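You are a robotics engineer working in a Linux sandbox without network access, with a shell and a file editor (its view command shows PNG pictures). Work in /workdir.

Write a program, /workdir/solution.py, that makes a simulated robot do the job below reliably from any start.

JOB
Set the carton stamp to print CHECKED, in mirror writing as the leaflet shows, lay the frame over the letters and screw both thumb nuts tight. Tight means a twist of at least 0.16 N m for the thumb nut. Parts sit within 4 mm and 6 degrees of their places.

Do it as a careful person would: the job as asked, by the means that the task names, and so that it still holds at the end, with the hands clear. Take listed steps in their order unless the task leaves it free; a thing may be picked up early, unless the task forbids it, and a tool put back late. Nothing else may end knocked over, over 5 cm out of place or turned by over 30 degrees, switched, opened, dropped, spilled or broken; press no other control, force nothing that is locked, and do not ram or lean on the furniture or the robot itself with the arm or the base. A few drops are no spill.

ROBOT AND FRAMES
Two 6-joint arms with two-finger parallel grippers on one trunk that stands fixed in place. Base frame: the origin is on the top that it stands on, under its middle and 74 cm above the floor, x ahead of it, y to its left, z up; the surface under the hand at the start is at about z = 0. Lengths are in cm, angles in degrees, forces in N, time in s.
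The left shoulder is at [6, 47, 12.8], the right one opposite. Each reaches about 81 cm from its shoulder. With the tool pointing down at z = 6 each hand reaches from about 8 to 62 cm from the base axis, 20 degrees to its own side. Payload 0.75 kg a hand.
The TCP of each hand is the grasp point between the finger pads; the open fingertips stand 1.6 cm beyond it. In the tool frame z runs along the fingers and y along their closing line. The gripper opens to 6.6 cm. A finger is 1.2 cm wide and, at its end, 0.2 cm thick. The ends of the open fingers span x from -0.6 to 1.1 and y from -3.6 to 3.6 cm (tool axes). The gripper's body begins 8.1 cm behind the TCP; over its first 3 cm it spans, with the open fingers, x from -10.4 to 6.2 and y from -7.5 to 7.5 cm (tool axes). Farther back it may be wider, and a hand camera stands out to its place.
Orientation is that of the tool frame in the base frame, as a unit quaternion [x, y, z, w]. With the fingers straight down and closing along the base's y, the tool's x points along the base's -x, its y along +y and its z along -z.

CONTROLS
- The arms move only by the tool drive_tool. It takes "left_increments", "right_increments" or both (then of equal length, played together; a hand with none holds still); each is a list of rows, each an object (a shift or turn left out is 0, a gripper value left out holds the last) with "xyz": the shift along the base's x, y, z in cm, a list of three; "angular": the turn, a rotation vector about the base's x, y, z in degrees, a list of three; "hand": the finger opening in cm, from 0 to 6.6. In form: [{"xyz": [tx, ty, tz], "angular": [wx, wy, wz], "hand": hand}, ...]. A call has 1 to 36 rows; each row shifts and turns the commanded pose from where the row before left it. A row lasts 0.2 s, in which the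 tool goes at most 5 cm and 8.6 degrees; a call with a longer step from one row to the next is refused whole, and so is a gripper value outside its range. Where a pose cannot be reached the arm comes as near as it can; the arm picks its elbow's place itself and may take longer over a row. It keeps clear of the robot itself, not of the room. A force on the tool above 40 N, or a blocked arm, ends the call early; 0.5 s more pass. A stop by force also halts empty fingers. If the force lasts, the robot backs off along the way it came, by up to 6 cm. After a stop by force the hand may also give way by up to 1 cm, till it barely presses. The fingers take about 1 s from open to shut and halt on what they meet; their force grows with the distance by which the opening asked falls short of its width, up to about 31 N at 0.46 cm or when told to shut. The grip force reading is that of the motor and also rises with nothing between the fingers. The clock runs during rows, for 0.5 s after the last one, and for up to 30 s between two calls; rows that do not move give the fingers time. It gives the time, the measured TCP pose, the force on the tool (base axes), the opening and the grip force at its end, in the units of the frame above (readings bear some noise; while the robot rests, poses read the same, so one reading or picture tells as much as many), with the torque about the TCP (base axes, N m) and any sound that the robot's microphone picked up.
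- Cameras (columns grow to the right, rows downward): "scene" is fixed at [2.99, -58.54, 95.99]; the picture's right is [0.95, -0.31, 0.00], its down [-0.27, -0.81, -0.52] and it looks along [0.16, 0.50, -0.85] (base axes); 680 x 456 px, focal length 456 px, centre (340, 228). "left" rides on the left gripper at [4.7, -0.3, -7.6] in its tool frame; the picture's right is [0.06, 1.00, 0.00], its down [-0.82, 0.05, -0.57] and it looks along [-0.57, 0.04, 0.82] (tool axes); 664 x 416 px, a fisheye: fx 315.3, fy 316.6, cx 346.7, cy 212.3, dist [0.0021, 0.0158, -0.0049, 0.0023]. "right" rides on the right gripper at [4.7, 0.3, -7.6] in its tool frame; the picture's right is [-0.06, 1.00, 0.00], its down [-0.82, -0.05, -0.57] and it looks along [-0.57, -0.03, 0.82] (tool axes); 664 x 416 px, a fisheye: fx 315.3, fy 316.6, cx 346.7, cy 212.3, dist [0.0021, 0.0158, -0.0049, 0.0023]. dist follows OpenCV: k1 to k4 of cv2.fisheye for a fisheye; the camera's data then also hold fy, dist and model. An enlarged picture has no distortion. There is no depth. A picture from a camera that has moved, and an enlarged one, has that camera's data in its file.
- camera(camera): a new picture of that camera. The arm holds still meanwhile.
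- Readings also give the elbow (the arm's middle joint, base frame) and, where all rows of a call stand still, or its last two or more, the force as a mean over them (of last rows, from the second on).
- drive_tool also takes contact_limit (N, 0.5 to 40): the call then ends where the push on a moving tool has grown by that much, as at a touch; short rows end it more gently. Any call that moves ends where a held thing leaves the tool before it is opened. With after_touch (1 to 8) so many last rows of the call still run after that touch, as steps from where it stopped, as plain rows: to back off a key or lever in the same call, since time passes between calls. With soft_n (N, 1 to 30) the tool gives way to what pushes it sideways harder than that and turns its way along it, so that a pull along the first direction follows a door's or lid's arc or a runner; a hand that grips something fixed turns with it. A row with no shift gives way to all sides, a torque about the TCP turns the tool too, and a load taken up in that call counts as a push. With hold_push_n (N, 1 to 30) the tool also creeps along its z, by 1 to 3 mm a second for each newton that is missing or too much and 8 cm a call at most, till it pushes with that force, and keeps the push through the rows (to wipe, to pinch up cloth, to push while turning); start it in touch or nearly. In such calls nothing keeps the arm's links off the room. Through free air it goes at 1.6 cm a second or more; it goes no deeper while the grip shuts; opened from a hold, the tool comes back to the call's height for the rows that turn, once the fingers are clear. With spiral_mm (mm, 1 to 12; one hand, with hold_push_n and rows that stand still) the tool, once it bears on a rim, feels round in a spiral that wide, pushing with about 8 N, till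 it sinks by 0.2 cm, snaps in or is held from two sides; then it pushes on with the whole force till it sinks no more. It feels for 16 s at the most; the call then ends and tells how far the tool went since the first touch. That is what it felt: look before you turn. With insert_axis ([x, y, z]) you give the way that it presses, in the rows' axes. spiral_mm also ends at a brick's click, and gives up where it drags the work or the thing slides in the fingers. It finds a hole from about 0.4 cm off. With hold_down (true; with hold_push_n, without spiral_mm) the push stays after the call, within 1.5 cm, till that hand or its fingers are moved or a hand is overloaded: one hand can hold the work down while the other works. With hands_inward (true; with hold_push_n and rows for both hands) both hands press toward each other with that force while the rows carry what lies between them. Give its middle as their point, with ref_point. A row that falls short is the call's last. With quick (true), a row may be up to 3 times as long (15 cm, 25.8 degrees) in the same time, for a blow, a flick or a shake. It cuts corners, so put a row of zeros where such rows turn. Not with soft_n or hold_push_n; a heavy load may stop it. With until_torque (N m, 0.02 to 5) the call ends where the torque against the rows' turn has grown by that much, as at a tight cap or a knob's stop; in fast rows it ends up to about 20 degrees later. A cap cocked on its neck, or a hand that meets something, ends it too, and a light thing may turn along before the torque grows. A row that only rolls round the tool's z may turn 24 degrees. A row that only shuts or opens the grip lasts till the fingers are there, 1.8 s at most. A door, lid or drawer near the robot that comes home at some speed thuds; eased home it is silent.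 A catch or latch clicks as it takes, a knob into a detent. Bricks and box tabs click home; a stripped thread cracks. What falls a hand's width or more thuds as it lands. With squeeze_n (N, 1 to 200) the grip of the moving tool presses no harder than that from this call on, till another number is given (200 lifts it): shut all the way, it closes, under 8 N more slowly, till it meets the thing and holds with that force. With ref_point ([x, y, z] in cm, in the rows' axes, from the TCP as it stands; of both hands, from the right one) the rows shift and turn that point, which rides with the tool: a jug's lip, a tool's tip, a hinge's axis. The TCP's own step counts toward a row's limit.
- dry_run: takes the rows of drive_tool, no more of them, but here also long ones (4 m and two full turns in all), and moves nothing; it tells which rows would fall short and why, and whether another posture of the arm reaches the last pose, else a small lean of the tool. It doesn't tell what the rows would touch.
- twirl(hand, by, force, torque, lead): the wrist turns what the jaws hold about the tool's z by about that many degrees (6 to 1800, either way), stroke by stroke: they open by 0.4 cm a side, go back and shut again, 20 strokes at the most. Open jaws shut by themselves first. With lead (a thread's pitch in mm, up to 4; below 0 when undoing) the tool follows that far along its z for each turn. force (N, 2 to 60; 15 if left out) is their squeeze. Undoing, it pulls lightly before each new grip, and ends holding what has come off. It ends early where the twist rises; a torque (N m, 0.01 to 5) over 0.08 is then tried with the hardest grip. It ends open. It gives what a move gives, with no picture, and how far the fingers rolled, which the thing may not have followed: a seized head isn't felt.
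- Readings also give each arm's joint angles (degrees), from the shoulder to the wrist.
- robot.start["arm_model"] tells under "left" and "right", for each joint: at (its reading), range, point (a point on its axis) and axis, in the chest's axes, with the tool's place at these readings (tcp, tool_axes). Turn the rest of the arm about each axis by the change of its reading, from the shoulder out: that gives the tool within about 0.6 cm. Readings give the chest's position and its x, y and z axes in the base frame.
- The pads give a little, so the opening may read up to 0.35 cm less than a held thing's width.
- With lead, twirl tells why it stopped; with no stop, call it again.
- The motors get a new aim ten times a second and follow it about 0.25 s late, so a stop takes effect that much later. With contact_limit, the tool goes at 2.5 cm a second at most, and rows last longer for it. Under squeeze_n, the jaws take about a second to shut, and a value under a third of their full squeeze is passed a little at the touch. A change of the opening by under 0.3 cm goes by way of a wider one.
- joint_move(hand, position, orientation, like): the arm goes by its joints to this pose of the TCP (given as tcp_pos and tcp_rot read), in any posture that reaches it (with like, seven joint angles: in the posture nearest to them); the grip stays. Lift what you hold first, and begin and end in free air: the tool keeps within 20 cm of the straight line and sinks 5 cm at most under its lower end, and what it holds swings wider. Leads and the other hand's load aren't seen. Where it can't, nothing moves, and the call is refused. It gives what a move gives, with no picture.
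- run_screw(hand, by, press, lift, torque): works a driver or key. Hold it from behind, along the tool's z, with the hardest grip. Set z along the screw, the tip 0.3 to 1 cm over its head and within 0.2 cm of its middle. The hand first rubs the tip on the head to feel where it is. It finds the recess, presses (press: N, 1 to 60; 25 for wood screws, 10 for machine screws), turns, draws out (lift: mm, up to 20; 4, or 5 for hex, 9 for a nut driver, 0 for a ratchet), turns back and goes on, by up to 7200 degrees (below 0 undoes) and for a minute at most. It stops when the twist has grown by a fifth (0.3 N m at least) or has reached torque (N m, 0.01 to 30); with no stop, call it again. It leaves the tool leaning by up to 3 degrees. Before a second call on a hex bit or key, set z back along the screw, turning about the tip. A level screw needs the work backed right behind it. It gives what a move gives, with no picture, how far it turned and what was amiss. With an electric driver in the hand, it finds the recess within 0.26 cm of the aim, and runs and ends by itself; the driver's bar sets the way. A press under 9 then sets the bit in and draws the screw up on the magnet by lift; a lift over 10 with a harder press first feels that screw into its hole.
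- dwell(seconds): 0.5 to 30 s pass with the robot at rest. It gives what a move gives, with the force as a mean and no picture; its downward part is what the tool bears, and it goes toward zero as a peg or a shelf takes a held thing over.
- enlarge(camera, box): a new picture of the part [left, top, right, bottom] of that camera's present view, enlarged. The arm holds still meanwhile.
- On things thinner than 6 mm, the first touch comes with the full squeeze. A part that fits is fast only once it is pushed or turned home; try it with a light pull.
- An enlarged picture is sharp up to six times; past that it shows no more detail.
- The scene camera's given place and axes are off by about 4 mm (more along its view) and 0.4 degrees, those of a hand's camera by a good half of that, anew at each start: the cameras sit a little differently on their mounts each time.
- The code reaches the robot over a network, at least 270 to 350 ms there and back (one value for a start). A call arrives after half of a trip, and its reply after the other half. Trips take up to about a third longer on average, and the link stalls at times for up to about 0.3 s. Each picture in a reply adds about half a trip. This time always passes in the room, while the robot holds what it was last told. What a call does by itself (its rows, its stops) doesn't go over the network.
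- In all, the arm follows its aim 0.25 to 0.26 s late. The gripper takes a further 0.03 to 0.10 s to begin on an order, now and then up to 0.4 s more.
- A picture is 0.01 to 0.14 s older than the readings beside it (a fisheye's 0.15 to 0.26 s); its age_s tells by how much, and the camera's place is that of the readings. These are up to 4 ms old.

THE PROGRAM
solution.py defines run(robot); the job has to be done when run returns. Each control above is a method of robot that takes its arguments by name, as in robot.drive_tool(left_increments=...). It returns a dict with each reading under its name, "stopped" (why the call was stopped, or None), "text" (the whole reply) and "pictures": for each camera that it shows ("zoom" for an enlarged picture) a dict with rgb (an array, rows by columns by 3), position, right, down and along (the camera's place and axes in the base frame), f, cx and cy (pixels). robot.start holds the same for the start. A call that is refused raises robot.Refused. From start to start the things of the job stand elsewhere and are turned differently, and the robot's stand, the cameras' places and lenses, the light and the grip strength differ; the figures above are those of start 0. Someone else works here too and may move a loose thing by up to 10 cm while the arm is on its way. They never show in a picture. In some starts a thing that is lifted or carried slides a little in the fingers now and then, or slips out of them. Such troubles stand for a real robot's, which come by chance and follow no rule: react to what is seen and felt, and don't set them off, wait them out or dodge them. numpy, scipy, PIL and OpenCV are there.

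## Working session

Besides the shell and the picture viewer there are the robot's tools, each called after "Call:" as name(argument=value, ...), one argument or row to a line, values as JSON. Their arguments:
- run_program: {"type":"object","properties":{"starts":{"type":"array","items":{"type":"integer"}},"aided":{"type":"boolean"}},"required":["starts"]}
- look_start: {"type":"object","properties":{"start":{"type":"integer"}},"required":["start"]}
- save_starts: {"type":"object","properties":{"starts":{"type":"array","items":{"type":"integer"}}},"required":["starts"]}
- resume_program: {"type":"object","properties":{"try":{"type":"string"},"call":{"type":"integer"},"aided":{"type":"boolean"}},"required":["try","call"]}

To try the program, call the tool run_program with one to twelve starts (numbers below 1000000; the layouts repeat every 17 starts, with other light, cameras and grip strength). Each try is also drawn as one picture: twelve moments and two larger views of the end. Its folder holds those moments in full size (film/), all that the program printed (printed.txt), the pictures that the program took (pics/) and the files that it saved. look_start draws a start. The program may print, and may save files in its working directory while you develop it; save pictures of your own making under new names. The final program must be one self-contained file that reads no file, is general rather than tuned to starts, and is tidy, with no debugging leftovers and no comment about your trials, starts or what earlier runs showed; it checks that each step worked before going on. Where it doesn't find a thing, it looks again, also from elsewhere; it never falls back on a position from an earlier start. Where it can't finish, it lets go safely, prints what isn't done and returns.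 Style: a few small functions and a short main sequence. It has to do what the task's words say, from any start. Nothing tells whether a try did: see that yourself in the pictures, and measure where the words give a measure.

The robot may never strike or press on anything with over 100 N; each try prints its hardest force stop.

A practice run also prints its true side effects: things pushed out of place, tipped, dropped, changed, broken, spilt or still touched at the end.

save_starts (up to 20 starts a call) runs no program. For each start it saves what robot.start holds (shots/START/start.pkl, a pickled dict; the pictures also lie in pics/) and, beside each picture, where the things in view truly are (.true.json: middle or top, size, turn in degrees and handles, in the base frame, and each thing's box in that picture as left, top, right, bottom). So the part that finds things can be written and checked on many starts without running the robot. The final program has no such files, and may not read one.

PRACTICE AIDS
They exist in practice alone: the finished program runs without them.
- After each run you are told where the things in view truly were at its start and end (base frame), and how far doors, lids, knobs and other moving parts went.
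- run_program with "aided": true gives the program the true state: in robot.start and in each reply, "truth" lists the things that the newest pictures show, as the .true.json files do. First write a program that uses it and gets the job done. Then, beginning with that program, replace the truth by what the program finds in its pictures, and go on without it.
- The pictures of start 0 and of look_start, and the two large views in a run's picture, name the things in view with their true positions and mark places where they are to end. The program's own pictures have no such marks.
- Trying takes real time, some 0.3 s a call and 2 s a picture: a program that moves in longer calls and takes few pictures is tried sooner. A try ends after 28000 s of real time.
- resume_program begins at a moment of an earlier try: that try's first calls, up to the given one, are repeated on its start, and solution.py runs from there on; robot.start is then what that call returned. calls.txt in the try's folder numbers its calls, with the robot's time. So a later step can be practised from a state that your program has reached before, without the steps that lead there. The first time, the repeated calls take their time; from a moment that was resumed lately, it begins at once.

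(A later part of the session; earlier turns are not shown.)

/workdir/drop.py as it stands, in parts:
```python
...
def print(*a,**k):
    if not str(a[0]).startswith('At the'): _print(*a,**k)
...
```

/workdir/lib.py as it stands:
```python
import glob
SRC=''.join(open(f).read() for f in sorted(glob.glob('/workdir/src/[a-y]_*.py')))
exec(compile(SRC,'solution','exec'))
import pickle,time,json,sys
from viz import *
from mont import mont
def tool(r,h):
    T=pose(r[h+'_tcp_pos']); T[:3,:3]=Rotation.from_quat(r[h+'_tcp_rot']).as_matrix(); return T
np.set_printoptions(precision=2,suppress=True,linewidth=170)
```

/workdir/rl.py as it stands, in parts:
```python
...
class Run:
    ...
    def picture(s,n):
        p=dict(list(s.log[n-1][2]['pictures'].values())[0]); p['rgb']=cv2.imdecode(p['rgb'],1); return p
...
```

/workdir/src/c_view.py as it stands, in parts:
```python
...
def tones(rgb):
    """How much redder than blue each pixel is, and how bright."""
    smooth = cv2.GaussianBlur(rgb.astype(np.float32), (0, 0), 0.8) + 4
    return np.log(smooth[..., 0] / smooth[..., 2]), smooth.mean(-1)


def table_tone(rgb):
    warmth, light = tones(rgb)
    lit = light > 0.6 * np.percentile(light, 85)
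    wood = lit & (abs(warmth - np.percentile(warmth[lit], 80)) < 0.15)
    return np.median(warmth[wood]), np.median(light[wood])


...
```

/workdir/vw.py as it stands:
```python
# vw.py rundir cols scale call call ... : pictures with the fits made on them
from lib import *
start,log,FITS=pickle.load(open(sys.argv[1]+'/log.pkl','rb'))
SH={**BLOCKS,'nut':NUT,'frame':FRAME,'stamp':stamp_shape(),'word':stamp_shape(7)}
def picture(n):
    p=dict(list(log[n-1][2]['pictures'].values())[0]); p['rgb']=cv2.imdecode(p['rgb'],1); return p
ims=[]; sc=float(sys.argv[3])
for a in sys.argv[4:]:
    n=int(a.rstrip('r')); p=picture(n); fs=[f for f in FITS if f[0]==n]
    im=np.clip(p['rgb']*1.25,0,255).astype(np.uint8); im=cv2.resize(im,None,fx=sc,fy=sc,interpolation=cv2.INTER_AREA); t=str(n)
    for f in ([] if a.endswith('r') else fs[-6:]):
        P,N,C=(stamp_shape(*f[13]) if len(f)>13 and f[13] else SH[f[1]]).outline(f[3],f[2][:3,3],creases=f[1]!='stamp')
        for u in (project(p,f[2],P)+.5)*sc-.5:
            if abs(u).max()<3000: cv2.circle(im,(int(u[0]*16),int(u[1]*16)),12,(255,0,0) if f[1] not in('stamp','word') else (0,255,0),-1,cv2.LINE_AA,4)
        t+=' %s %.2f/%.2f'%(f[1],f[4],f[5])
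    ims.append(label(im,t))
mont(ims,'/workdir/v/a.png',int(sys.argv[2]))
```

```bash
cd /workdir; cat src/d_arm.py; cat build.py; cat rl.py
```

```text
# ------------------------------------------------------------------ the arms

POINT_DOWN = pose(turn=(0, 180, 0))
TRAVEL_HEIGHT, LOOK_BACK = 18.3, 7.0


def row(motion):
    return {"xyz": motion[:3].tolist(), "angular": motion[3:].tolist()}


class Thing:
    def __init__(self, shape, T, sure=False):
        self.shape, self.pose, self.sure = shape, T, sure

    @property
    def at(self):
        return self.pose[:3, 3]

    def hull(self, margin=0.0):
        return apply(self.pose, self.shape.corners + margin * np.sign(self.shape.corners))


class Alignment:
    """Kalman filter for the stamp's place and for how far each hand truly lies from its reading.

    A hand's error is a sum of six smooth terms in its posture and a local term that fades away from the last picture.
    The state holds these seven small motions for each hand, and then the stamp's x, y and heading."""
    SIGMAS = np.repeat([(0.5, 4), *[(0.3, 1.3)] * 3, *[(0.06, 0.3)] * 2, (0.08, 0.4)], 3, axis=1).ravel()

    def __init__(self):
        self.state, self.covariance = np.zeros(87), spread(*self.SIGMAS, *self.SIGMAS, 5, 5, 20)
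        self.first_stamp = None

    @property
    def stamp(self):
        x, y, yaw = self.state[84:]
        return nudge(self.first_stamp, np.array([x, y, 0, 0, 0, yaw]))

    @staticmethod
    def nearness(A, B):
        distance = norm(gap(A, B) / [10, 10, 10, 80, 80, 80])
        return 0.99 * np.exp(-0.1 * distance - distance ** 2)

    def slopes(self, arm, reading):
        out = reading[:3, 3] - arm.shoulder
        azimuth, roll = heading(out), np.radians(heading(reading[:3, 1]) - heading(out))
        terms = [1, (norm(out[:2]) - 45) / 20, out[2] / 15, (abs(azimuth) - 55) / 45, np.cos(roll), np.sin(roll),
                 self.nearness(arm.looked_from, reading)]
        H = np.zeros((6, 87))
        H[:, 42 * arm.number:][:, :42] = np.kron(terms, np.kron(np.eye(2), pose(turn=(0, 0, azimuth))[:3, :3]))
        return H

    def error(self, arm, reading):
        return self.slopes(arm, reading) @ self.state

    def loosen(self, arm):
        """Trust the hand's place less, after a picture that didn't agree with it."""
        local = np.arange(36, 42) + 42 * arm.number
        self.covariance[local, local] += 16 * self.SIGMAS[36:] ** 2

    def advance(self, arm, reading):
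        kept, local = np.ones(87), np.arange(36, 42) + 42 * arm.number
        kept[local] = self.nearness(arm.looked_from, reading)
        self.state, self.covariance = kept * self.state, kept * self.covariance * kept[:, None]
        self.covariance[local, local] += (1 - kept[local] ** 2) * self.SIGMAS[36:] ** 2
        arm.looked_from = reading

    def measure(self, view, shape, expected, sigmas, reach=0.0):
        """Fit a thing that is expected within these sigmas and learn from it; gives its pose, or None if no fit."""
        self.advance(view.arm, view.reading)
        lever = np.eye(6)
        lever[:3, 3:] = np.cross(np.radians(np.eye(3)), expected[:3, 3] - view.reading[:3, 3]).T
        H = -lever @ self.slopes(view.arm, view.reading)
        H[[0, 1, 5], [84, 85, 86]] = shape.name == "stamp"
        doubt = H @ self.covariance @ H.T + spread(*sigmas)
        found = locate(view, shape, expected, doubt, reach)
        surprise = gap(expected, found.pose)
        least = 0.45 + 0.3 * ramp(norm(surprise / [1, 1, 1, 3, 3, 3]), 0.5, 1.3)
        if found.share < least or surprise @ inv(doubt) @ surprise > 60:
            return None
        gain = self.covariance @ H.T @ inv(doubt)
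        self.state = self.state + gain @ surprise
        self.covariance = self.covariance - gain @ (doubt - found.covariance) @ gain.T
        before = view.camera
        return view.refresh().camera @ inv(before) @ found.pose


class HandView(View):
    """A picture from a hand, without the fingers."""

    def __init__(self, arm, picture, reading):
        self.arm, self.reading = arm, reading
        super().__init__(picture, None, arm.tone)
        self.refresh()
        for finger in fingers(arm.opening):
            self.hide(apply(self.tool, finger))

    def refresh(self):
        self.tool = self.arm.truly(self.reading)
        self.camera = self.tool @ self.arm.mount
        return self


class Arm:
    """One arm with its hand camera. Poses given to it and taken from it are true poses, as far as they are known."""
    UPPER, FORE, HAND = 30.6, 30.0, 20.0

    def __init__(self, robot, side, alignment):
        self.robot, self.side, self.alignment, self.number = robot, side, alignment, int(side == "right")
        self.shoulder = np.add(robot.start["arm_model"][side]["point"][1], robot.start["chest position"])
        self.held, self.grip, self.barred = None, None, []
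        self.note(robot.start)
        self.looked_from, self.fisheye = self.reading, robot.start["pictures"][side]
        self.tone, self.mount = table_tone(self.fisheye["rgb"]), inv(self.reading) @ camera_pose(self.fisheye)

    def calibrate(self, views):
        """Find where the camera truly sits, by the open fingertips that all these pictures have in common."""
        view = View(dict(self.fisheye, rgb=np.median([view.lens["rgb"] for view in views], 0)), self.mount, self.tone)
        poses = [pose((0, 0, FINGER_END + z)) for z in np.arange(-1.2, 1.3, 0.15)]
        _, start = search([view], OPEN_TIPS, poses, 1.2, 0.1)[0]
        tips = fit(view, OPEN_TIPS, start, start, spread(*[0.3] * 6), 0.3).pose
        self.mount = pose((0, 0, FINGER_END)) @ inv(tips) @ self.mount

    def note(self, reply):
        self.reading, self.opening = pose(reply[self.side + "_tcp_pos"]), reply[self.side + "_grip_width"]
        self.reading[:3, :3] = Rotation.from_quat(reply[self.side + "_tcp_rot"]).as_matrix()
        self.push = reply[self.side + "_contact_force"][2]
        self.twist = -self.reading[:3, 2] @ reply[self.side + "_moment"]

    def truly(self, reading):
        return nudge(reading, self.alignment.error(self, reading))

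    def as_read(self, T):
        return nudge(T, -self.alignment.error(self, nudge(T, -self.alignment.error(self, T))))

    @property
    def tool(self):
        return self.truly(self.reading)

    def posture(self, reading):
        """The stretch from shoulder to wrist, the wrist's bend and roll, and the arm's heading."""
        wrist = reading[:3, 3] - self.HAND * reading[:3, 2] - self.shoulder
        stretch, level = norm(wrist), unit(wrist * [1, 1, 0])
        cosine = (stretch ** 2 + self.FORE ** 2 - self.UPPER ** 2) / (2 * stretch * self.FORE)
        slope = np.arcsin(wrist[2] / stretch) - np.arccos(np.clip(cosine, -1, 1))
        forearm = level * np.cos(slope) + UP * np.sin(slope)
        hinge = unit(np.cross(forearm, reading[:3, 2])) @ reading[:3, :3]
        bend, roll = np.degrees(np.arccos(forearm @ reading[:3, 2])), np.degrees(np.arctan2(-hinge[0], hinge[1]))
        return stretch, bend, roll, heading(wrist)

    def strain(self, T):
        """0 for an easy pose, growing toward the arm's limits, infinite beyond them."""
        stretch, bend, roll, _ = self.posture(self.as_read(T))
        within = 16 < stretch < 60 and 20 < bend < 124 and abs(roll) < 172
        if not within or any(norm((T - other) * [9, 9, 9, 1]) < 2 for other in self.barred):
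            return np.inf
        marginal = stretch > 59 or bend > 122 or abs(roll) > 168
        return ramp(stretch, 55, 59) ** 2 + ramp(abs(roll), 145, 168) ** 2 + 10 * marginal

    def leaned(self, reading):
        """The pose, with the tool leaning outward as far as it takes to reach it."""
        axis = np.cross(unit((reading[:3, 3] - self.shoulder) * [1, 1, 0]), UP)
        for _ in range(30):
            stretch, bend, *_ = self.posture(reading)
            if stretch > 58.5 or bend > 120:
                reading = nudge(reading, np.r_[0, 0, 0, 2 * axis])
        return reading

    def unwound(self, reading):
        """A pose as place, lean and heading, the heading counted so that the wrist never rolls through its stop."""
        lean = tipping(-UP, reading[:3, 2])
        _, _, roll, azimuth = self.posture(reading)
        yaw = heading((pose(turn=-lean) @ reading)[:3, 1]) - 90
        return np.r_[reading[:3, 3], lean[:2], azimuth + roll + wrap(yaw - azimuth - roll)]

    def path(self, readings, step, turn):
        """Rows that go in straight lines through these read poses, with a halt at each corner."""
        marks, rows = [self.unwound(T) for T in (self.reading, *readings)], []
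        for a, b in zip(marks, marks[1:]):
            count = int(max(norm(b[:3] - a[:3]) / step, norm(b[3:] - a[3:]) / turn)) + 1
            poses = [pose(m[:3], (*m[3:5], 0)) @ pose(turn=(0, 0, m[5])) for m in np.linspace(a, b, count + 1)]
            rows += [row(gap(A, B)) for A, B in zip(poses, poses[1:])] + [{}]
        return rows[:-1]

    def route(self, goal):
        """Read poses that lead up and across the table, above everything on it, to over this one."""
        return [self.leaned(raised(T, max(0, TRAVEL_HEIGHT - T[2, 3]))) for T in (self.reading, goal)]

    def reaches(self, T):
        """Whether the hand can go in along its axis to just under T, clear of its limits and of the robot itself."""
        goal = self.as_read(raised(T, -0.4))
        lookout = backed(goal, LOOK_BACK)
        rows = self.path([*self.route(lookout), lookout, goal], 20, 40)
        short = f" {len(rows)} (" in self.robot.dry_run(**{self.side + "_increments": rows})["text"]
        self.barred += [T] * short
        return not short

    def drive(self, rows, **options):
        for first in range(0, len(rows), 36):
            reply = self.robot.drive_tool(**{self.side + "_increments": rows[first:first + 36]}, **options)
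            self.note(reply)
            if self.held and (self.opening < 1.0 or "left the tool" in (reply["stopped"] or "")):
                name, self.held = self.held.shape.name, None
                raise Trouble(f"the {name} has slipped out of the fingers")
            if reply["stopped"]:
                return reply["stopped"]

    def glide(self, reading, step=4.0):
        """Go straight to this read pose, without correction."""
        stopped = self.drive(self.path([reading], step, 7.5))
        if stopped:
            raise Trouble(f"the {self.side} arm was stopped: {stopped}")

    def travel(self, T, settle=0.5, level=False):
        """Go along the route and come down to T. With level, a mere turn is made on the spot."""
        goal = self.as_read(T)
        if norm(gap(self.reading, goal)[:2]) > 2.5 or norm(gap(self.reading, goal)[3:]) > 20 and not level:
            up, over = self.route(goal)
            if self.reading[2, 3] < TRAVEL_HEIGHT - 2:
                self.glide(up, step=3)
            self.glide(over)
        if settle:
            self.move(T, settle)

    def move(self, T, within=0.1):
        """Go straight to T and correct till the hand is there, or just over what it has touched there."""
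        goal, lag = self.as_read(T), np.zeros(6)
        for _ in range(6):
            before, miss = self.reading, gap(self.reading, goal)
            if norm(miss[:2]) < within and abs(miss[2]) < 0.08 + within and norm(miss[3:]) < 0.4 + 3 * within:
                return
            if norm(miss[:3]) < 1.5:
                miss[:3] = np.clip(miss[:3], -2 - lag[:3], 2 - lag[:3])
            guard = {"contact_limit": 20} if -4 < miss[2] < -0.8 else {}
            stopped = self.drive(self.path([nudge(before, miss)], 2, 7.5), **guard)
            lag += miss - gap(before, self.reading)
            if stopped or self.push > 8:
                self.glide(raised(self.reading, 0.25))
                if self.reading[2, 3] > goal[2, 3] + 0.7 or norm(gap(self.reading, goal)[:2]) > within + 1:
                    raise Trouble("something is in the hand's way")
                goal[2, 3] = max(goal[2, 3], self.reading[2, 3])
        if norm(gap(self.reading, goal)[:3]) > within + 0.7:
            raise Trouble(f"the {self.side} hand does not get to its goal")

    def sink(self, T, step=0.25):
        """Come down to T in short steps, each corrected sideways, till the hand is there or rests on something.

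        The joints then keep turning one way, so their backlash doesn't throw the hand aside."""
        goal, resting = self.as_read(T), 0
        for _ in range(30):
            miss, touching = gap(self.reading, goal), self.push > 4.5
            resting += touching
            if miss[2] > -0.12 or resting > 3:
                return
            self.glide(nudge(self.reading, np.r_[0.7 * miss[:2], -step * (not touching), 0.7 * miss[3:]]))

    def open(self, width):
        self.held = None
        self.drive([{"hand": min(width, 6.6)}])

    def close(self, squeeze=200):
        self.drive([{"hand": 0}], squeeze_n=squeeze)

    def roll(self, angle, step, pitch=0.0, **options):
        """Turn clockwise about the tool's axis, advancing by pitch with each full turn."""
        count = int(np.ceil(abs(angle) / step))
        return self.drive([row(np.kron([pitch / 360, 1], self.reading[:3, 2]) * angle / count)] * count, **options)

    def press(self, force, rows, way=-UP):
        """Creep along this true direction till the hand pushes with that force."""
        way = self.reading[:3, :3] @ self.tool[:3, :3].T @ way
        return self.drive([{}] * rows, hold_push_n=force, insert_axis=way.tolist())

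    def look(self, points=None, least=110):
        """A picture from this hand; enlarged about the points, if there are any."""
        if points is None:
            picture = self.robot.camera(camera=self.side)["pictures"][self.side]
        else:
            height, width = self.fisheye["rgb"].shape[:2]
            pixels = project(self.fisheye, self.tool @ self.mount, points).clip(0, (width, height))
            size = np.clip(np.ptp(pixels, axis=0).max(), least, height - 2)
            corner = ((pixels.min(0) + pixels.max(0) - size) / 2).clip(0, (width - size, height - size))
            window = np.int32([*corner, *corner + size]).tolist()
            picture = self.robot.enlarge(camera=self.side, box=window)["pictures"]["zoom"]
        return HandView(self, picture, self.reading)


import sys,glob
src=''.join(open(f).read() for f in sorted(glob.glob('/workdir/src/[a-y]_*.py'))).rstrip()+'\n'
if sys.argv[1:]!=['final']:
    ex=open(sys.argv[1]).read() if sys.argv[1:] else ''
    src+='\n\n'+ex+'\nVIZ=""\nTRACED='+open('/workdir/traced.txt').read()+open('/workdir/dev.py').read()
open('/workdir/solution.py','w').write(src); compile(src,'s','exec'); print(len(src.splitlines()),'lines')
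from lib import *
class Run:
    def __init__(s,d):
        s.d=d; s.start,s.log,s.fits=pickle.load(open(d+'/log.pkl','rb'))
    def picture(s,n):
        p=dict(list(s.log[n-1][2]['pictures'].values())[0]); p['rgb']=cv2.imdecode(p['rgb'],1); return p
    def view(s,n,name=None):
        f=[f for f in s.fits if f[0]==n and f[12] is not None and name in (None,f[1])][0]
        v=View(s.picture(n),f[2],f[11]); v.maps[:,np.unpackbits(f[12])[:v.maps[0].size].reshape(v.maps[0].shape)>0]=np.nan
        return v,f
    def last(s,n):
        return next(q for _,_,q in s.log[n-1::-1] if 'right_grip_width' in q)
```

```bash
cd /workdir; python3 vw.py runs/031_start88 2 1 10r 12r 14r 4r
```

```text
(no output)
```

View /workdir/v/a.png

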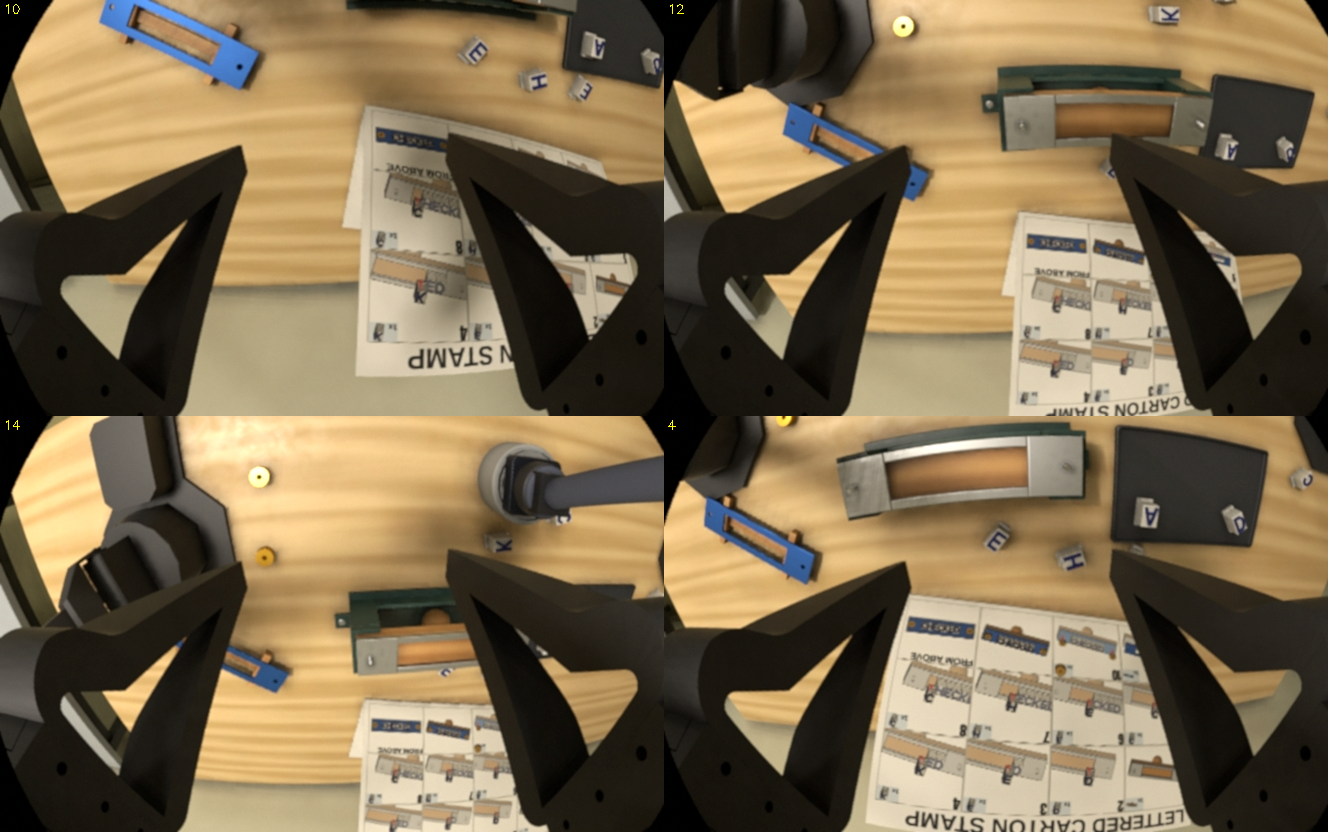

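```bash
cd /workdir; cat > t44.py <<'E'
from rl import *
r=Run('runs/031_start88')
tone=table_tone(r.start['pictures']['right']['rgb']); print(tone)
for n,(u,v) in((14,(259,61)),(14,(265,141)),(12,(239,26)),(14,(215,20)),(14,(300,100))):
    p=r.picture(n); w,l=tones(p['rgb'])
    print(n,u,v); print(p['rgb'][v-3,u-14:u+15:2].T); print(w[v-3,u-14:u+15:2]-tone[0]); print(l[v-3,u-14:u+15:2]/tone[1])
E
python3 t44.py; grep -n "survey" runs/031_start88/trace.txt | cut -c1-120 | head -5; sed -n 1,153p src/b_shapes.py
```

```text
(np.float32(0.6094011), np.float32(147.71811))
14 259 61
[[191 192 230 255 255 255 240 216 247 255 255 255 164 108 138]
 [158 158 205 254 254 255 229 205 242 255 254 250 142  83 112]
 [112 107 138 185 187 183 154 131 164 176 171 165  81  50  81]]
[-0.09 -0.05 -0.13 -0.28 -0.31 -0.27 -0.18 -0.13 -0.21 -0.24 -0.22 -0.16  0.04  0.1  -0.09]
[1.07 1.08 1.32 1.57 1.6  1.57 1.38 1.25 1.44 1.57 1.56 1.47 0.91 0.61 0.78]
14 265 141
[[170 167 173 178 179 176 167 171 176 176 164 111 101 125 153]
 [141 138 138 133 131 130 122 125 130 131 120  78  77 102 126]
 [ 96  91  79  51  38  38  35  38  39  39  40  25  44  69  86]]
[-0.05 -0.01  0.17  0.55  0.82  0.85  0.86  0.85  0.84  0.82  0.76  0.69  0.19 -0.03 -0.05]
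[0.94 0.93 0.9  0.85 0.81 0.79 0.75 0.76 0.79 0.8  0.73 0.54 0.54 0.7  0.84]
12 239 26
[[169 165 194 250 255 254 238 215 231 253 255 242 150  96 121]
 [143 138 171 238 250 247 229 208 226 249 250 232 130  72  99]
 [104  96 114 163 169 171 162 149 164 178 174 156  71  39  70]]
[-0.13 -0.09 -0.1  -0.18 -0.2  -0.22 -0.22 -0.23 -0.26 -0.26 -0.23 -0.17  0.07  0.19 -0.07]
[0.96 0.94 1.13 1.46 1.54 1.53 1.4  1.27 1.4  1.55 1.55 1.4  0.85 0.54 0.68]
14 215 20
[[216 219 224 226 226 226 226 227 229 231 235 234 228 225 226]
 [182 186 192 194 194 194 194 196 198 201 204 203 197 194 194]
 [136 139 146 148 149 148 148 149 153 156 161 160 154 149 150]]
[-0.16 -0.17 -0.19 -0.2  -0.2  -0.2  -0.19 -0.2  -0.21 -0.22 -0.24 -0.24 -0.23 -0.21 -0.21]
[1.24 1.26 1.29 1.31 1.31 1.31 1.31 1.32 1.33 1.35 1.37 1.37 1.34 1.31 1.31]
14 300 100
[[197 195 194 193 192 192 191 191 191 191 190 190 190 191 187]
 [163 162 162 161 159 159 157 157 158 157 157 156 155 155 153]
 [112 112 111 110 109 109 107 108 108 107 107 106 105 106 104]]
[-0.06 -0.07 -0.06 -0.06 -0.06 -0.06 -0.05 -0.05 -0.05 -0.05 -0.05 -0.04 -0.04 -0.04 -0.04]
[1.09 1.09 1.08 1.08 1.07 1.07 1.06 1.06 1.06 1.06 1.05 1.05 1.05 1.05 1.04]
34:  28   34.2   survey  [[22 6 0] [37 9 0] [45 24 0] [30 24 0] [15 22 0] [1 22 0]] = True frame(24.48 -43.25 1.52 y54.3
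583: 706 1027.9   survey  [[8 6 60] [28 4 90] [40 14 120] [44 36 0] [27 38 0] [9 26 150]] = True A(26.48 11.46 1.59 y-90
590: 734 1067.3   survey  [[22 6 0] [37 9 0] [45 24 0] [30 24 0] [15 22 0] [1 22 0]] = True A(26.48 11.46 1.59 y-90.8 t0
607: 769 1132.4   survey  [[8 6 60] [28 4 90] [40 14 120] [44 36 0] [27 38 0] [9 26 150]] = True A(26.48 11.46 1.59 y-90
614: 797 1172.0   survey  [[22 6 0] [37 9 0] [45 24 0] [30 24 0] [15 22 0] [1 22 0]] = True A(26.48 11.46 1.59 y-90.8 t0
# ------------------------------------------------------------------ what the things look like

# CREASE and RIM are edges that show only as a change of brightness or of hue, either way.
BLUE, WHITE, GOLD, WOOD, DARK, CREASE, RIM = range(7)
UP = np.array([0.0, 0.0, 1.0])


def prism_edges(corners, z0, z1, step):
    """Samples along a prism's edges: the point, the edge's direction and the normals of its two faces."""
    sides = unit(np.cross(np.c_[np.roll(corners, -1, 0) - corners, 0 * corners[:, 0]], UP))
    for a, b, side, before in zip(corners, np.roll(corners, -1, 0), sides, np.roll(sides, 1, 0)):
        for p, q, other in (((*a, z1), (*b, z1), UP), ((*a, z0), (*b, z0), -UP), ((*a, z0), (*a, z1), before)):
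            p, q = np.array(p), np.array(q)
            count = round(norm(q - p) / step + 0.2)
            yield from ((*(p + (q - p) * (i + 0.5) / count), *unit(q - p), *side, *other) for i in range(count))


class Shape:
    """Coloured prisms (colour, z0, z1, outline, *holes) inside a box of the given half sizes.

    The edges are sampled at the given step; slop tells how far they may appear from their true places.
    The prisms in blank have no edges of their own and only hide others."""
    CELL = 0.04

    def __init__(self, name, half, step, slop, *prisms, blank=()):
        self.name, self.half, self.slop, self.prisms = name, np.array(half, float), slop, prisms
        self.solids, edges = [], []
        for number, (colour, z0, z1, *rings) in enumerate((*prisms, *blank)):
            rings = [np.array(r, np.float32) for r in rings]
            mask = np.zeros(np.int32(2 * self.half[1::-1] / self.CELL) + 9, np.uint8)
            cv2.fillPoly(mask, [np.int32(16 * self.cells(r)) for r in rings], 1, shift=4)
            self.solids.append((colour, z0, z1, mask))
            for k, r in enumerate(rings if number < len(prisms) else ()):
                corners = r if (cv2.contourArea(r, True) > 0) == (k == 0) else r[::-1]
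                edges += [(*edge, colour) for edge in prism_edges(corners, z0, z1, step)]
        edges = np.array(edges)
        inner = edges[:, :3] + 0.08 * (edges[:, 9:12] - edges[:, 6:9])
        edges = edges[(self.colour_at(inner) != edges[:, 12]) | (edges[:, 11] == 0)]
        self.points, self.along, self.face1, self.face2 = np.split(edges[:, :12], 4, 1)
        self.colours = edges[:, 12].astype(int)
        self.corners = grid(*[(-h, h) for h in self.half])
        self.parts = [self.corners + 0.08 * np.sign(self.corners)]

    def cells(self, points):
        return (points[..., :2] + self.half[:2]) / self.CELL + 4

    def colour_at(self, points):
        column, row = np.moveaxis(np.rint(self.cells(points)).astype(int), -1, 0)
        found = np.full(row.shape, -1)
        for colour, z0, z1, mask in self.solids:
            inside = mask[row.clip(0, len(mask) - 1), column.clip(0, mask.shape[1] - 1)] > 0
            found[inside & (z0 < points[..., 2]) & (points[..., 2] < z1)] = colour
        return found

    def outline(self, T, eye, most=2000, creases=False):
        """Points where a colour of the shape ends as seen from eye, their outward normals and the colour.

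        With creases, all edges of white and golden parts are given, as creases and rims."""
        rays = unit(self.points - apply(inv(T), eye))
        facing = np.array([(rays * face).sum(1) < 0 for face in (self.face1, self.face2)]).sum(0)
        colours = np.array([BLUE, CREASE, RIM, WOOD, DARK])[self.colours] if creases else self.colours
        sharp = (colours >= CREASE) & ((self.face1 * self.face2).sum(1) < 0.5)
        keep = np.flatnonzero((facing == 1) | (facing == 2) & sharp)
        keep = keep[::len(keep) // most + 1]
        points, rays, colours = self.points[keep], rays[keep], colours[keep]
        normals = unit(np.cross(rays, self.along[keep]))
        outward = (self.face1 + self.face2)[keep]
        normals *= np.copysign(1, (normals * outward).sum(1))[:, None]
        depths = np.arange(-3, 3, 0.1)
        beside = points + 0.07 * np.where((colours >= CREASE)[:, None], outward, normals)
        met = self.colour_at(beside[:, None] + depths[:, None] * rays[:, None])
        seen = ~((met == colours[:, None]) | (met >= 0) & (depths < -0.15)).any(1)
        return apply(T, points[seen]), normals[seen] @ T[:3, :3].T, colours[seen]


def border(side, end, z):
    """The corners of four bars about an opening, from the ranges (x, y) of one side bar and of one end bar."""
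    return [grid(x, y, z) * [way, way, 1] for x, y in (side, end) for way in (1, -1)]


def letter_block(name, half_width, *glyph):
    return Shape(name, (half_width, 1.8, 1.35), 0.1, 0.015, (WHITE, -1.35, -0.84, box(half_width, 1.8)),
                 (WHITE, -0.84, 1.06, box(half_width, 1.39)), (BLUE, 1.14, 1.355, *glyph))


BLOCKS = {block.name: block for block in (
    letter_block("D", 0.975,
                 mirrored([(0.83, 1.15), (0.2, 1.15), (-0.16, 1.12), (-0.47, 0.95), (-0.69, 0.67), (-0.79, 0.35),
                           (-0.82, 0)]),
                 mirrored([(0.45, 0.77), (0.15, 0.77), (-0.06, 0.74), (-0.27, 0.6), (-0.4, 0.33), (-0.43, 0)])),
    letter_block("E", 0.82,
                 [(0.68, 1.15), (-0.62, 1.15), (-0.62, 0.78), (0.33, 0.78), (0.33, 0.21), (-0.55, 0.21),
                  (-0.55, -0.17), (0.33, -0.17), (0.33, -0.78), (-0.67, -0.78), (-0.67, -1.15), (0.68, -1.15)]),
    letter_block("K", 0.93,
                 [(0.79, 1.15), (0.43, 1.15), (0.43, 0.11), (-0.32, 1.15), (-0.73, 1.15), (-0.02, 0.17),
                  (-0.79, -1.15), (-0.37, -1.15), (0.21, -0.11), (0.43, -0.32), (0.43, -1.15), (0.79, -1.15)]),
    letter_block("C", 0.885,
                 [(-0.73, 0.54), (-0.59, 0.87), (-0.36, 1.09), (-0.05, 1.16), (0.29, 1.1), (0.58, 0.85), (0.72, 0.44),
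                  (0.76, 0), (0.72, -0.44), (0.58, -0.85), (0.29, -1.1), (-0.05, -1.16), (-0.36, -1.09), (-0.6, -0.85),
                  (-0.74, -0.51), (-0.46, -0.35), (-0.31, -0.67), (-0.05, -0.8), (0.22, -0.7), (0.38, -0.38),
                  (0.42, 0), (0.38, 0.38), (0.22, 0.7), (-0.05, 0.8), (-0.29, 0.68), (-0.44, 0.42)]),
    letter_block("H", 1.02,
                 mirrored([(0.88, 1.15), (0.44, 1.15), (0.44, 0.185), (-0.44, 0.185), (-0.44, 1.15), (-0.88, 1.15)])),
    letter_block("A", 1.06,
                 [(0.23, 1.15), (-0.23, 1.15), (-0.93, -1.15), (-0.54, -1.15), (-0.37, -0.56), (0.37, -0.56),
                  (0.54, -1.15), (0.93, -1.15)],
                 [(0, 0.76), (-0.3, -0.19), (0.3, -0.19)]))}
LETTERS = list(BLOCKS.values())
WORD = "CHECKED"
STAMP_TOP, CHANNEL_END, CHANNEL_DEPTH, STUD = 9.1, 6.53, 0.6, 9.95
STAMP_METAL = border(((-12, 12), (1.6, 3.2)), ((6.2, 12), (-3.2, 3.2)), (0, -0.9))
NUT = Shape("nut", (1.25, 1.25, 0.6), 0.1, 0.03, (GOLD, -0.6, 0.6, ring(1.225, corners=32), ring(0.33)))
FRAME = Shape("frame", (11.2, 2.6, 0.2), 0.15, 0.02,
              (BLUE, -0.2, 0.2, box(11.2, 2.6), box(6.65, 1.53), ring(0.35, STUD), ring(0.35, -STUD)))
FRAME.parts = border(((-11.3, 11.3), (1.47, 2.68)), ((6.6, 11.3), (-2.68, 2.68)), (-0.25, 0.25))
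LEAFLET = Shape("leaflet", (21, 14.85, 0.1), 1.0, 0.2, (WHITE, -0.05, 0.05, box(21, 14.85)))

# The things' places, counted from the middle of the stamp's face. The word is set from its last letter on.
TYPE = [BLOCKS[letter] for letter in reversed(WORD)]
LETTER_PLACES = [pose((2 * sum(before.half[0] for before in TYPE[:k]) + block.half[0] - CHANNEL_END,
                       0, block.half[2] - CHANNEL_DEPTH)) for k, block in enumerate(TYPE)]
FRAME_PLACE, NUT_PLACES = pose((0, 0, 0.2)), [pose((x, 0, 1.0)) for x in (STUD, -STUD)]
PARTS = [*TYPE, FRAME, NUT, NUT]

# The gripper in its tool frame: the open tips, one shut finger as a stack of rectangles (z, x0, x1, y0, y1), the body.
FINGER_END = 1.6
TIP = np.array([(0.75, 3.3), (0.75, 3.5), (0.17, 5.48), (-1.9, 4.2), (-0.22, 3.3)])
OPEN_TIPS = Shape("fingertips", (2, 6, 0.1), 0.05, 0.02, (DARK, -0.02, 0.02, TIP), (DARK, -0.02, 0.02, TIP * [1, -1]))
SECTIONS = np.array([(1.65, -0.3, 0.85, -0.05, 0.3), (-4.5, -3.2, 2.2, 0.35, 2.8), (-7.2, -3.2, 3, 0.8, 4.5)])
FINGER = np.concatenate([grid((x0, (x0 + x1) / 2, x1), (y0, y1), [z]) for z, x0, x1, y0, y1
                         in np.r_[np.linspace(*SECTIONS[:2], 10), np.linspace(*SECTIONS[1:], 4)[1:]]])
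BODY = np.concatenate([grid(np.linspace(-10.4, -3, 6), (-3.5, 0, 3.5), [-8.1]),
                       grid((-3.2, 0, 3.2), np.linspace(-7.5, 7.5, 11), (-7.2, -10)),
                       grid((4, 6.2), (-2, 0, 2), [-6.8]), grid([-11.5], (-3, 0, 3), (-9, -11, -13)),
                       grid((-5, 5), (-5, 5), (-12, -16, -20, -24))])


@functools.cache
def stamp_shape(letters=0, framed=False):
    """The stamp's face with so many letters in it. The last letter has play, so it is no landmark."""
    face = (BLUE, 0, 0.4, *FRAME.prisms[0][3:]) if framed else (WHITE, -0.06, -0.02, box(11.5, 2.8), box(6.55, 1.89))
    glyphs = [(BLUE, 1.89, 2.105, *[np.add(r, T[:2, 3]) for r in block.prisms[2][3:]])
              for block, T in zip(TYPE[:-1][:letters], LETTER_PLACES)]
    half = CHANNEL_END if letters == len(TYPE) else sum(block.half[0] for block in TYPE[:letters])
    bodies = [(WHITE, -0.6, top, np.add(box(half + 0.05, y), (half - CHANNEL_END, 0)))
              for top, y in ((-0.01, 1.88), (1.81, 1.39))]
    return Shape("stamp", (11.5, 2.8, 2.2), 0.15, 0.035, face, *glyphs, blank=bodies if letters else ())


def fingers(opening):
    return [(FINGER + [0, opening / 2, 0]) * [1, side, 1] for side in (1, -1)]
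```

```bash
cd /workdir; cat dev.py | head -80; nproc; ls runs | wc -l; ls runs/*/log.pkl | wc -l; du -sh runs
```

```text
# ==================================================================== development logging
import pickle, time, traceback, os
exec(VIZ)
class Tap:
    def __init__(s, robot):
        s._r=robot; s.start=robot.start; s.Refused=robot.Refused; s.log=[]; s.t=0; s.npic=0
    def __getattr__(s, name):
        def call(**kw):
            r=getattr(s._r,name)(**kw); s.t=r.get('time_s',s.t)
            q=dict(r)
            if r.get('pictures'):
                q['pictures']={k:dict(p,rgb=cv2.imencode('.png',p['rgb'],[cv2.IMWRITE_PNG_COMPRESSION,1])[1]) for k,p in r['pictures'].items()}; s.npic+=1
            s.log.append((name,kw,q)); s.last=r
            if r.get('stopped'): say('STOPPED',name,r['stopped'])
            odd=[l for l in r.get('text','').split('\n') if 'sound' in l or 'heard' in l or 'crack' in l]
            if odd: say('SOUND',odd)
            if len(s.log)%40==0: open('trace.txt','w').write('\n'.join(LINES)+'\n')
            return r
        return call
TAP=None; LINES=[]
def say(*a):
    LINES.append('%4d %6.1f '%(len(TAP.log),TAP.t)+' '.join(('%.2f'%x if isinstance(x,(float,np.floating)) else str(x)) for x in a))
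np.set_printoptions(precision=2,suppress=True,linewidth=200)
def brief(T): return '(%.2f %.2f %.2f y%.1f t%.1f)'%(*T[:3,3],heading(T[:3,0]),np.degrees(np.arccos(np.clip(T[2,2],-1,1))))
def show(x):
    if isinstance(x,Thing): return x.shape.name+brief(x.pose)
    if isinstance(x,Arm): return x.side
    if isinstance(x,Pick): return 'Pick(%.2f %s hand%s %s)'%(x.total,x.arm.side,brief(x.grip.hand),x.direct)
    if isinstance(x,Shape): return x.name
    if isinstance(x,Fit): return 'nofit' if x.shape is None else '%s%s sh%.2f bl%.2f seen%.2f'%(x.shape.name,brief(x.pose),x.share,x.blue,x.seen)
    if isinstance(x,np.ndarray): return brief(x) if x.shape==(4,4) else str(x) if x.size<9 else '[..]'
    if isinstance(x,(list,tuple)): return '['+' '.join(show(y) for y in x[:7])+']'
    if isinstance(x,(View,Scene,Alignment)) or type(x).__name__ in ('Job','dict_values'): return ''
    return '%.2f'%x if isinstance(x,(float,np.floating)) else str(x)
def trace(owner,name,enter=False,extra=None):
    f=owner[name] if isinstance(owner,dict) else getattr(owner,name)
    def g(*a,**k):
        args=' '.join(show(x) for x in a); n=len(TAP.log)
        if enter: say('>',name,args)
        try: r=f(*a,**k)
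        except Trouble as e:
            say('!',name,e); raise
        say('<' if enter else ' ',name,'' if enter else args,'=',show(r),extra(a,r,len(TAP.log)-n) if extra else ''); return r
    if isinstance(owner,dict): owner[name]=g
    else: setattr(owner,name,g)
FITS=[]
_fit=fit
def fit(view,shape,start,expected,doubt,reach):
    r=_fit(view,shape,start,expected,doubt,reach)
    if not hasattr(view,'n'): view.n=len(TAP.log)
    FITS.append((view.n,shape.name,view.camera,r.pose,r.share,r.blue,r.seen,start,expected,doubt,reach,getattr(getattr(view,'arm',None),'tone',None),np.packbits(np.isnan(view.maps[0])) if not FITS or FITS[-1][0]!=view.n or FITS[-1][1]!=shape.name else None,(len(shape.prisms)-1,shape.prisms[0][0]==BLUE) if shape.name=='stamp' else None))
    view.lastfit=r
    return r
_hv=HandView.__init__
def _hv2(s,*a): s.n=len(TAP.log); _hv(s,*a)
HandView.__init__=_hv2
trace(Arm,'move',extra=lambda a,r,n:'n%d miss %s F %s'%(n,gap(a[0].tool,a[1]),TAP.last.get(a[0].side+'_contact_force')))
trace(Alignment,'measure',extra=lambda a,r,n:'#%d sh%.2f e %s'%(a[1].n,a[1].lastfit.share,a[0].error(a[1].arm,a[1].reading)))
trace(globals(),'recognise',extra=lambda a,r,n:'#%d'%a[0].n)
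trace(globals(),'read_letter',extra=lambda a,r,n:'#%d'%a[0].n)
trace(Arm,'press',extra=lambda a,r,n:'tool %s F %s | %s'%(brief(a[0].tool),TAP.last.get(a[0].side+'_contact_force'),' '.join(l for l in TAP.last['text'].split('\n') if not l.startswith(('left','right','time_s','chest')))))
trace(Arm,'roll',extra=lambda a,r,n:'tool %s j6 %.0f w %.2f twist %.2f F %s'%(brief(a[0].tool),TAP.last[a[0].side+'_joint angles'][6],a[0].opening,a[0].twist,TAP.last[a[0].side+'_contact_force']))
#extra=lambda a,r,n:'tool %s w %.2f %s'%(brief(a[0].tool),a[0].opening,' '.join(l for l in TAP.last['text'].split('\n') if not l.startswith(('left','right','time_s','chest','stopped')))))
trace(Job,'check',extra=lambda a,r,n:'#%d sh%.2f miss %s'%(len(TAP.log),FITS[-1][4],gap(a[3],a[2].pose)))
trace(Arm,'close',extra=lambda a,r,n:'w %.2f'%a[0].opening)
trace(Scene,'inspect',extra=lambda a,r,n:'#%d'%len(TAP.log)); trace(Scene,'survey',extra=lambda a,r,n:' '.join(show(t) for t in a[0].loose)+' stamp'+brief(a[0].stamp)+' leaflet'+brief(a[0].leaflet))
trace(Job,'measure_held',extra=lambda a,r,n:'#%d sh%.2f grip %s'%(a[2].n,a[2].lastfit.share,gap(POINT_DOWN if a[1].grip[0,0]<0 else pose(turn=(180,0,0)),a[1].grip)))
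trace(Job,'observe',extra=lambda a,r,n:str(gap(np.eye(4),r)))
if 'Job' in globals():
    for n in TRACED:
        if hasattr(Job,n): trace(Job,n,True)
        elif n in globals(): trace(globals(),n,True)
_run=globals().get('experiment') or run
def run(robot):
    global TAP
    TAP=Tap(robot); t=time.time(); c=time.process_time()
    try: _run(TAP)
    except Exception: say(traceback.format_exc()); print(traceback.format_exc()[-1500:])
2
137
53
3.8G	runs
```

```bash
cd /workdir; cat src/f_plan.py; cat nutstat.py; python3 nutstat.py 031
```

```text
# ------------------------------------------------------------------ choosing grips and resting places

# hand: the tool's pose in the thing's frame; regrips: how often the thing must be set down on the way to its place.
Grip = collections.namedtuple("Grip", "hand opening cost regrips")
Pick = collections.namedtuple("Pick", "cost arm grip direct total")
REGRIP_COST = 5.0


def make_grip(yaw, lean, side, pinch, opening, regrips, cost=0.0):
    """A grip from above, turned by yaw and leaning about the closing line and sideways; pinch is in the tool frame."""
    turned = pose(turn=(0, 0, yaw)) @ POINT_DOWN @ pose(turn=(0, lean, 0)) @ pose(turn=(side, 0, 0))
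    cost = cost + abs(side) / 10 + (not regrips) * abs(lean) / 10
    return Grip(turned @ pose(np.negative(pinch)), opening, cost, regrips)


def frame_grips():
    for yaw, lean, depth in grid((0, 180), (0, 12, -12, 24, -24), (1.2, 1.5)):
        yield make_grip(yaw, lean, 0, (0.28, 0, depth), 6.6, 0, depth - 1.2)
    for yaw, x in grid((0, 180), (2, -2, 4, -4)):
        yield make_grip(yaw, 0, 0, (0.28 + x, 0, 1.5), 6.6, 1, abs(x))
    for yaw, lean, y in grid((90, 270), (0, 25, -25, 40, -40), (8.9, -8.9)):
        yield make_grip(yaw, lean, 0, (0.28, y, 1.5 + abs(lean) / 95), 6.0, 1, 3)


def nut_grips():
    depths = {0: 1.3, 15: 1.3, 25: 1.3, 36: 1.4, 48: 1.45, 132: 1.45, 144: 1.4, 180: 1.35}
    for yaw, (size, depth) in itertools.product(range(0, 360, 20), depths.items()):
        pinch, regrips = (0.1 if depth < 1.4 else 0.28, 0, depth), (size > 15) + (size > 90) + (size > 150)
        yield from (make_grip(yaw, lean, 0, pinch, 3.8, regrips) for lean in {size, -size})


def block_grips():
    pinch, leans = (0.28, 0, 1.25), (0, 10, 20, 30, 40, 50, 60, 75, 90, 105, 130, 140, 180)
    yield from (make_grip(yaw, lean, 0, pinch, 5.2, 0, 1) for yaw in (0, 180) for lean in (0, 10, -10))
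    for yaw, lean, way, side in itertools.product((0, 90, 180, 270), leans, (1, -1), (0, 15, -15)):
        if (way > 0 or lean % 180) and (lean < 100 or yaw % 180):
            regrips = (yaw % 180 + abs(side) > 0 or lean > 10) + (lean > 55) + (lean > 145)
            yield make_grip(yaw, way * lean, side, pinch, 3.3 if yaw % 180 else 4.2, regrips)


def equivalents(shape, T):
    """The poses in which the shape looks the same as in T."""
    step = 20 if shape is NUT else 180 if shape in (FRAME, BLOCKS["H"]) else 360
    return [T @ pose(turn=(0, 0, yaw)) for yaw in range(0, 360, step)]


def easiest(arm, hand, goals):
    return min((arm.strain(T @ hand) + arm.strain(raised(T, 4) @ hand), k) for k, T in enumerate(goals))


class Planner:
    """Finds the next move that brings a thing toward its place, setting it down on the way where that is needed."""

    def __init__(self, scene, thing, place):
        self.scene, self.shape, self.obstacles = scene, thing.shape, scene.fixtures() + scene.things(but=thing)
        goals, options = equivalents(thing.shape, scene.stamp @ place), []
        grips = {FRAME: frame_grips, NUT: nut_grips}.get(thing.shape, block_grips)()
        for arm, grip in itertools.product(scene.arms, grips):
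            ahead = REGRIP_COST * grip.regrips or min(easiest(arm, grip.hand, goals)[0], REGRIP_COST)
            if thing.shape is FRAME and grip.regrips:
                ahead += easiest(arm, grip.hand, scene.frame_rests or [thing.pose])[0]
            options.append(Pick(grip.cost + ahead, arm, grip, ahead < REGRIP_COST, None))
        self.takers = {option.arm for option in options if option.direct}
        options = [option._replace(cost=option.cost + (option.arm not in self.takers)) for option in options]
        self.options = sorted(options, key=lambda option: option.cost)

    def effort(self, arm, tool, opening, floor):
        """How awkward it is to bring the hand to this pose along its own axis; infinite if it can't be done."""
        if tool[2, 2] > -0.55:
            return np.inf
        cost = arm.strain(tool) + arm.strain(backed(tool, LOOK_BACK)) + 4 * (1 + tool[2, 2])
        jaws = np.concatenate(fingers(opening))
        for points, least, ample, lowest in ((jaws, 0.25, 1.0, 0.03), (BODY, 0.8, 3.0, 0.9)):
            if cost < np.inf:
                swept = np.concatenate([points - back * UP for back in (0.3, 2, 4, LOOK_BACK)])
                room = clearance(apply(tool, swept), self.obstacles)
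                tight = 8 * ramp(room, ample, least) ** 4 + 10 * (room < least)
                cost += tight if room > least / 5 and apply(tool, points)[:, 2].min() > floor + lowest else np.inf
        return cost

    def cost(self, plan, T):
        floor = min((self.shape.points @ T[2, :3]).min() + T[2, 3], 0.7)
        return plan.cost + self.effort(plan.arm, T @ plan.grip.hand, plan.grip.opening, floor)

    def pick(self, T, bound=np.inf):
        """The best way to pick the thing up from the pose T, or None if there is none that costs less than bound."""
        best = None
        for option in self.options:
            if option.cost >= bound:
                break
            cost = self.cost(option, T)
            if cost < bound:
                best, bound = option._replace(total=cost), cost
        return best

    def proven_pick(self, T):
        """The best pick that the robot itself finds within reach."""
        plan = self.pick(T)
        while plan and not self.scene.use(plan.arm).reaches(T @ plan.grip.hand):
            plan = self.pick(T)
        return plan

    def spots(self, arm):
        """Bare places on the table, the best first: roomy, near the stamp, in reach of this arm and the next."""
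        ranked, spots = [], []
        for at in grid(np.arange(5, 54, 1.5), np.arange(-42, 43, 1.5), [0]):
            distance = {other: norm((at - other.shoulder)[:2]) for other in self.scene.arms}
            reach = max(55, distance[arm], min((distance[taker] for taker in self.takers), default=0))
            room = clearance(at[None], self.obstacles) if min(distance.values()) > 24 and distance[arm] < 62 else 0
            if room > 3.5:
                ranked.append((norm(at - self.scene.stamp[:3, 3]) / 5 - min(room, 10) + reach, *at))
        for _, *at in sorted(ranked):
            if len(spots) < 40 and all(norm(other - at) > 2.9 for other in spots) and bare(self.scene.views, at, 0):
                spots.append(np.array(at))
        return spots

    def rest(self, arm, opening, spots):
        """Where to set the held thing down so that it goes on most easily; it may be let go a little tilted."""
        hand, best, bound = inv(arm.grip), None, np.inf
        if self.shape is FRAME:
            return (self.scene.frame_rests[easiest(arm, hand, self.scene.frame_rests)[1]],) * 2
        others = np.outer((90, -90, 180), unit(hand[:3, 1] * [1, 1, 0])) if self.shape is NUT else LYING[:4]
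        turns = [turn for turn in (UPRIGHT, *others) if (pose(turn=turn) @ hand)[2, 2] < -0.35]
        for turn, at, yaw in itertools.product(turns, spots, range(0, 360, 30)):
            if bound < 0.2 + (REGRIP_COST + 2) * round(norm(turn) / 90):
                break
            T = resting(self.shape, at, turn, yaw)
            upright_tool = tipping((T @ hand)[:3, 2], -UP)
            tilted = nudge(T, np.r_[0, 0, 0, unit(upright_tool) * np.clip(norm(upright_tool) - 32, 0, 16)])
            tilted = raised(tilted, -apply(tilted, self.shape.points)[:, 2].min())
            cost = self.effort(arm, tilted @ hand, opening, -0.3)
            onward = self.pick(T, bound - cost) if cost < bound else None
            if onward:
                best, bound = (tilted, T), cost + onward.total
        return best


import re,glob,sys,numpy as np
np.set_printoptions(precision=2,suppress=True,linewidth=200)
for f in sorted(sum((glob.glob('runs/%s*/trace.txt'%a) for a in sys.argv[1:]),[])):
    L=open(f).read().split('\n'); nut=False; obs=[]; out=[]
    for i,l in enumerate(L):
        if '> screw_nut' in l: nut=True; obs=[]
        if not nut: continue
        m=re.search(r'sink .*\((.*) y([-\d.]+) t.*F \[(.*)\]',l)
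        if m: yaw=float(m[2]); F=m[3]
        m=re.search(r'measure +stamp.*sh([\d.]+)',l)
        if m: sh=m[1]
        m=re.search(r'observe .*\[(.*)\]',l)
        if m:
            obs.append(np.array(m[1].split(),float))
            if len(obs)%4==0:
                a,b=obs[-2],obs[-1]; s=np.sign(b[0])
                out.append('%s %s%d yaw%4.0f sh%s pre %5.2f %5.2f %4.2f end %5.2f %5.2f %4.2f F %s'%(f[5:16],'+' if s>0 else '-',len(obs)//4,yaw,sh,a[0]-9.95*s,a[1],a[2],b[0]-9.95*s,b[1],b[2],F))
    print(*out,sep='\n') if out else None
031_start83 +1 yaw  90 sh0.85 pre -0.06  0.02 2.62 end -0.07 -0.08 1.55 F -3.2, -0.4, 9.6
031_start83 -1 yaw  29 sh0.87 pre -0.07 -0.14 2.67 end  0.02 -0.06 1.60 F -1.7, -0.8, 5.9
031_start84 +1 yaw -30 sh0.90 pre  0.02  0.03 2.52 end -0.07  0.03 1.62 F 0.0, 2.4, 8.1
031_start84 -1 yaw-110 sh0.89 pre -0.04 -0.08 2.53 end -0.10  0.06 1.45 F 0.7, 2.3, 6.7
031_start85 +1 yaw  90 sh0.89 pre -0.01 -0.10 2.48 end  0.03 -0.07 1.37 F -4.3, -3.6, 6.4
031_start85 -1 yaw-170 sh0.90 pre  0.00 -0.12 2.36 end  0.01  0.06 1.45 F 0.0, 1.5, 7.6
031_start86 +1 yaw-150 sh0.84 pre  0.01 -0.03 2.61 end  0.05 -0.10 1.63 F -2.7, -2.6, 6.8
031_start86 -1 yaw-131 sh0.87 pre  0.04 -0.02 2.37 end  0.00 -0.04 1.61 F -4.1, -5.8, 8.1
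031_start87 +1 yaw  90 sh0.85 pre -0.11 -0.01 2.61 end  0.09 -0.07 1.53 F -1.1, -1.7, 7.6
031_start87 -1 yaw 110 sh0.86 pre -0.05  0.06 2.62 end  0.05 -0.06 1.61 F -1.8, -4.9, 5.7
031_start88 +1 yaw  91 sh0.89 pre  0.10  0.13 2.45 end -0.01  0.01 1.39 F -1.4, -4.6, 10.0
031_start89 +1 yaw 130 sh0.86 pre -0.03  0.01 2.41 end -0.08  0.06 1.56 F 0.3, 1.4, 6.8
031_start89 -1 yaw  50 sh0.85 pre -0.01  0.01 2.39 end -0.06 -0.00 1.66 F -0.7, 0.1, 10.4
031_start90 +1 yaw -10 sh0.70 pre -0.01 -0.06 2.36 end -0.01  0.05 1.54 F -0.5, -1.5, 9.0
031_start90 -1 yaw-170 sh0.90 pre -0.06 -0.14 2.53 end  0.02  0.05 1.50 F -0.4, -0.4, 6.7
031_start91 +1 yaw-169 sh0.88 pre -0.03 -0.04 2.33 end  0.02  0.00 1.70 F -4.4, -3.4, 4.9
031_start91 -1 yaw -10 sh0.91 pre -0.04 -0.04 2.49 end  0.04 -0.05 1.28 F -4.2, -7.1, 10.0
031_start92 +1 yaw  90 sh0.89 pre  0.04  0.05 2.31 end -0.05  0.02 1.47 F -2.2, -2.7, 10.5
031_start92 -1 yaw 110 sh0.87 pre  0.12 -0.05 2.54 end -0.04 -0.00 1.77 F -0.5, -0.4, 11.1
```

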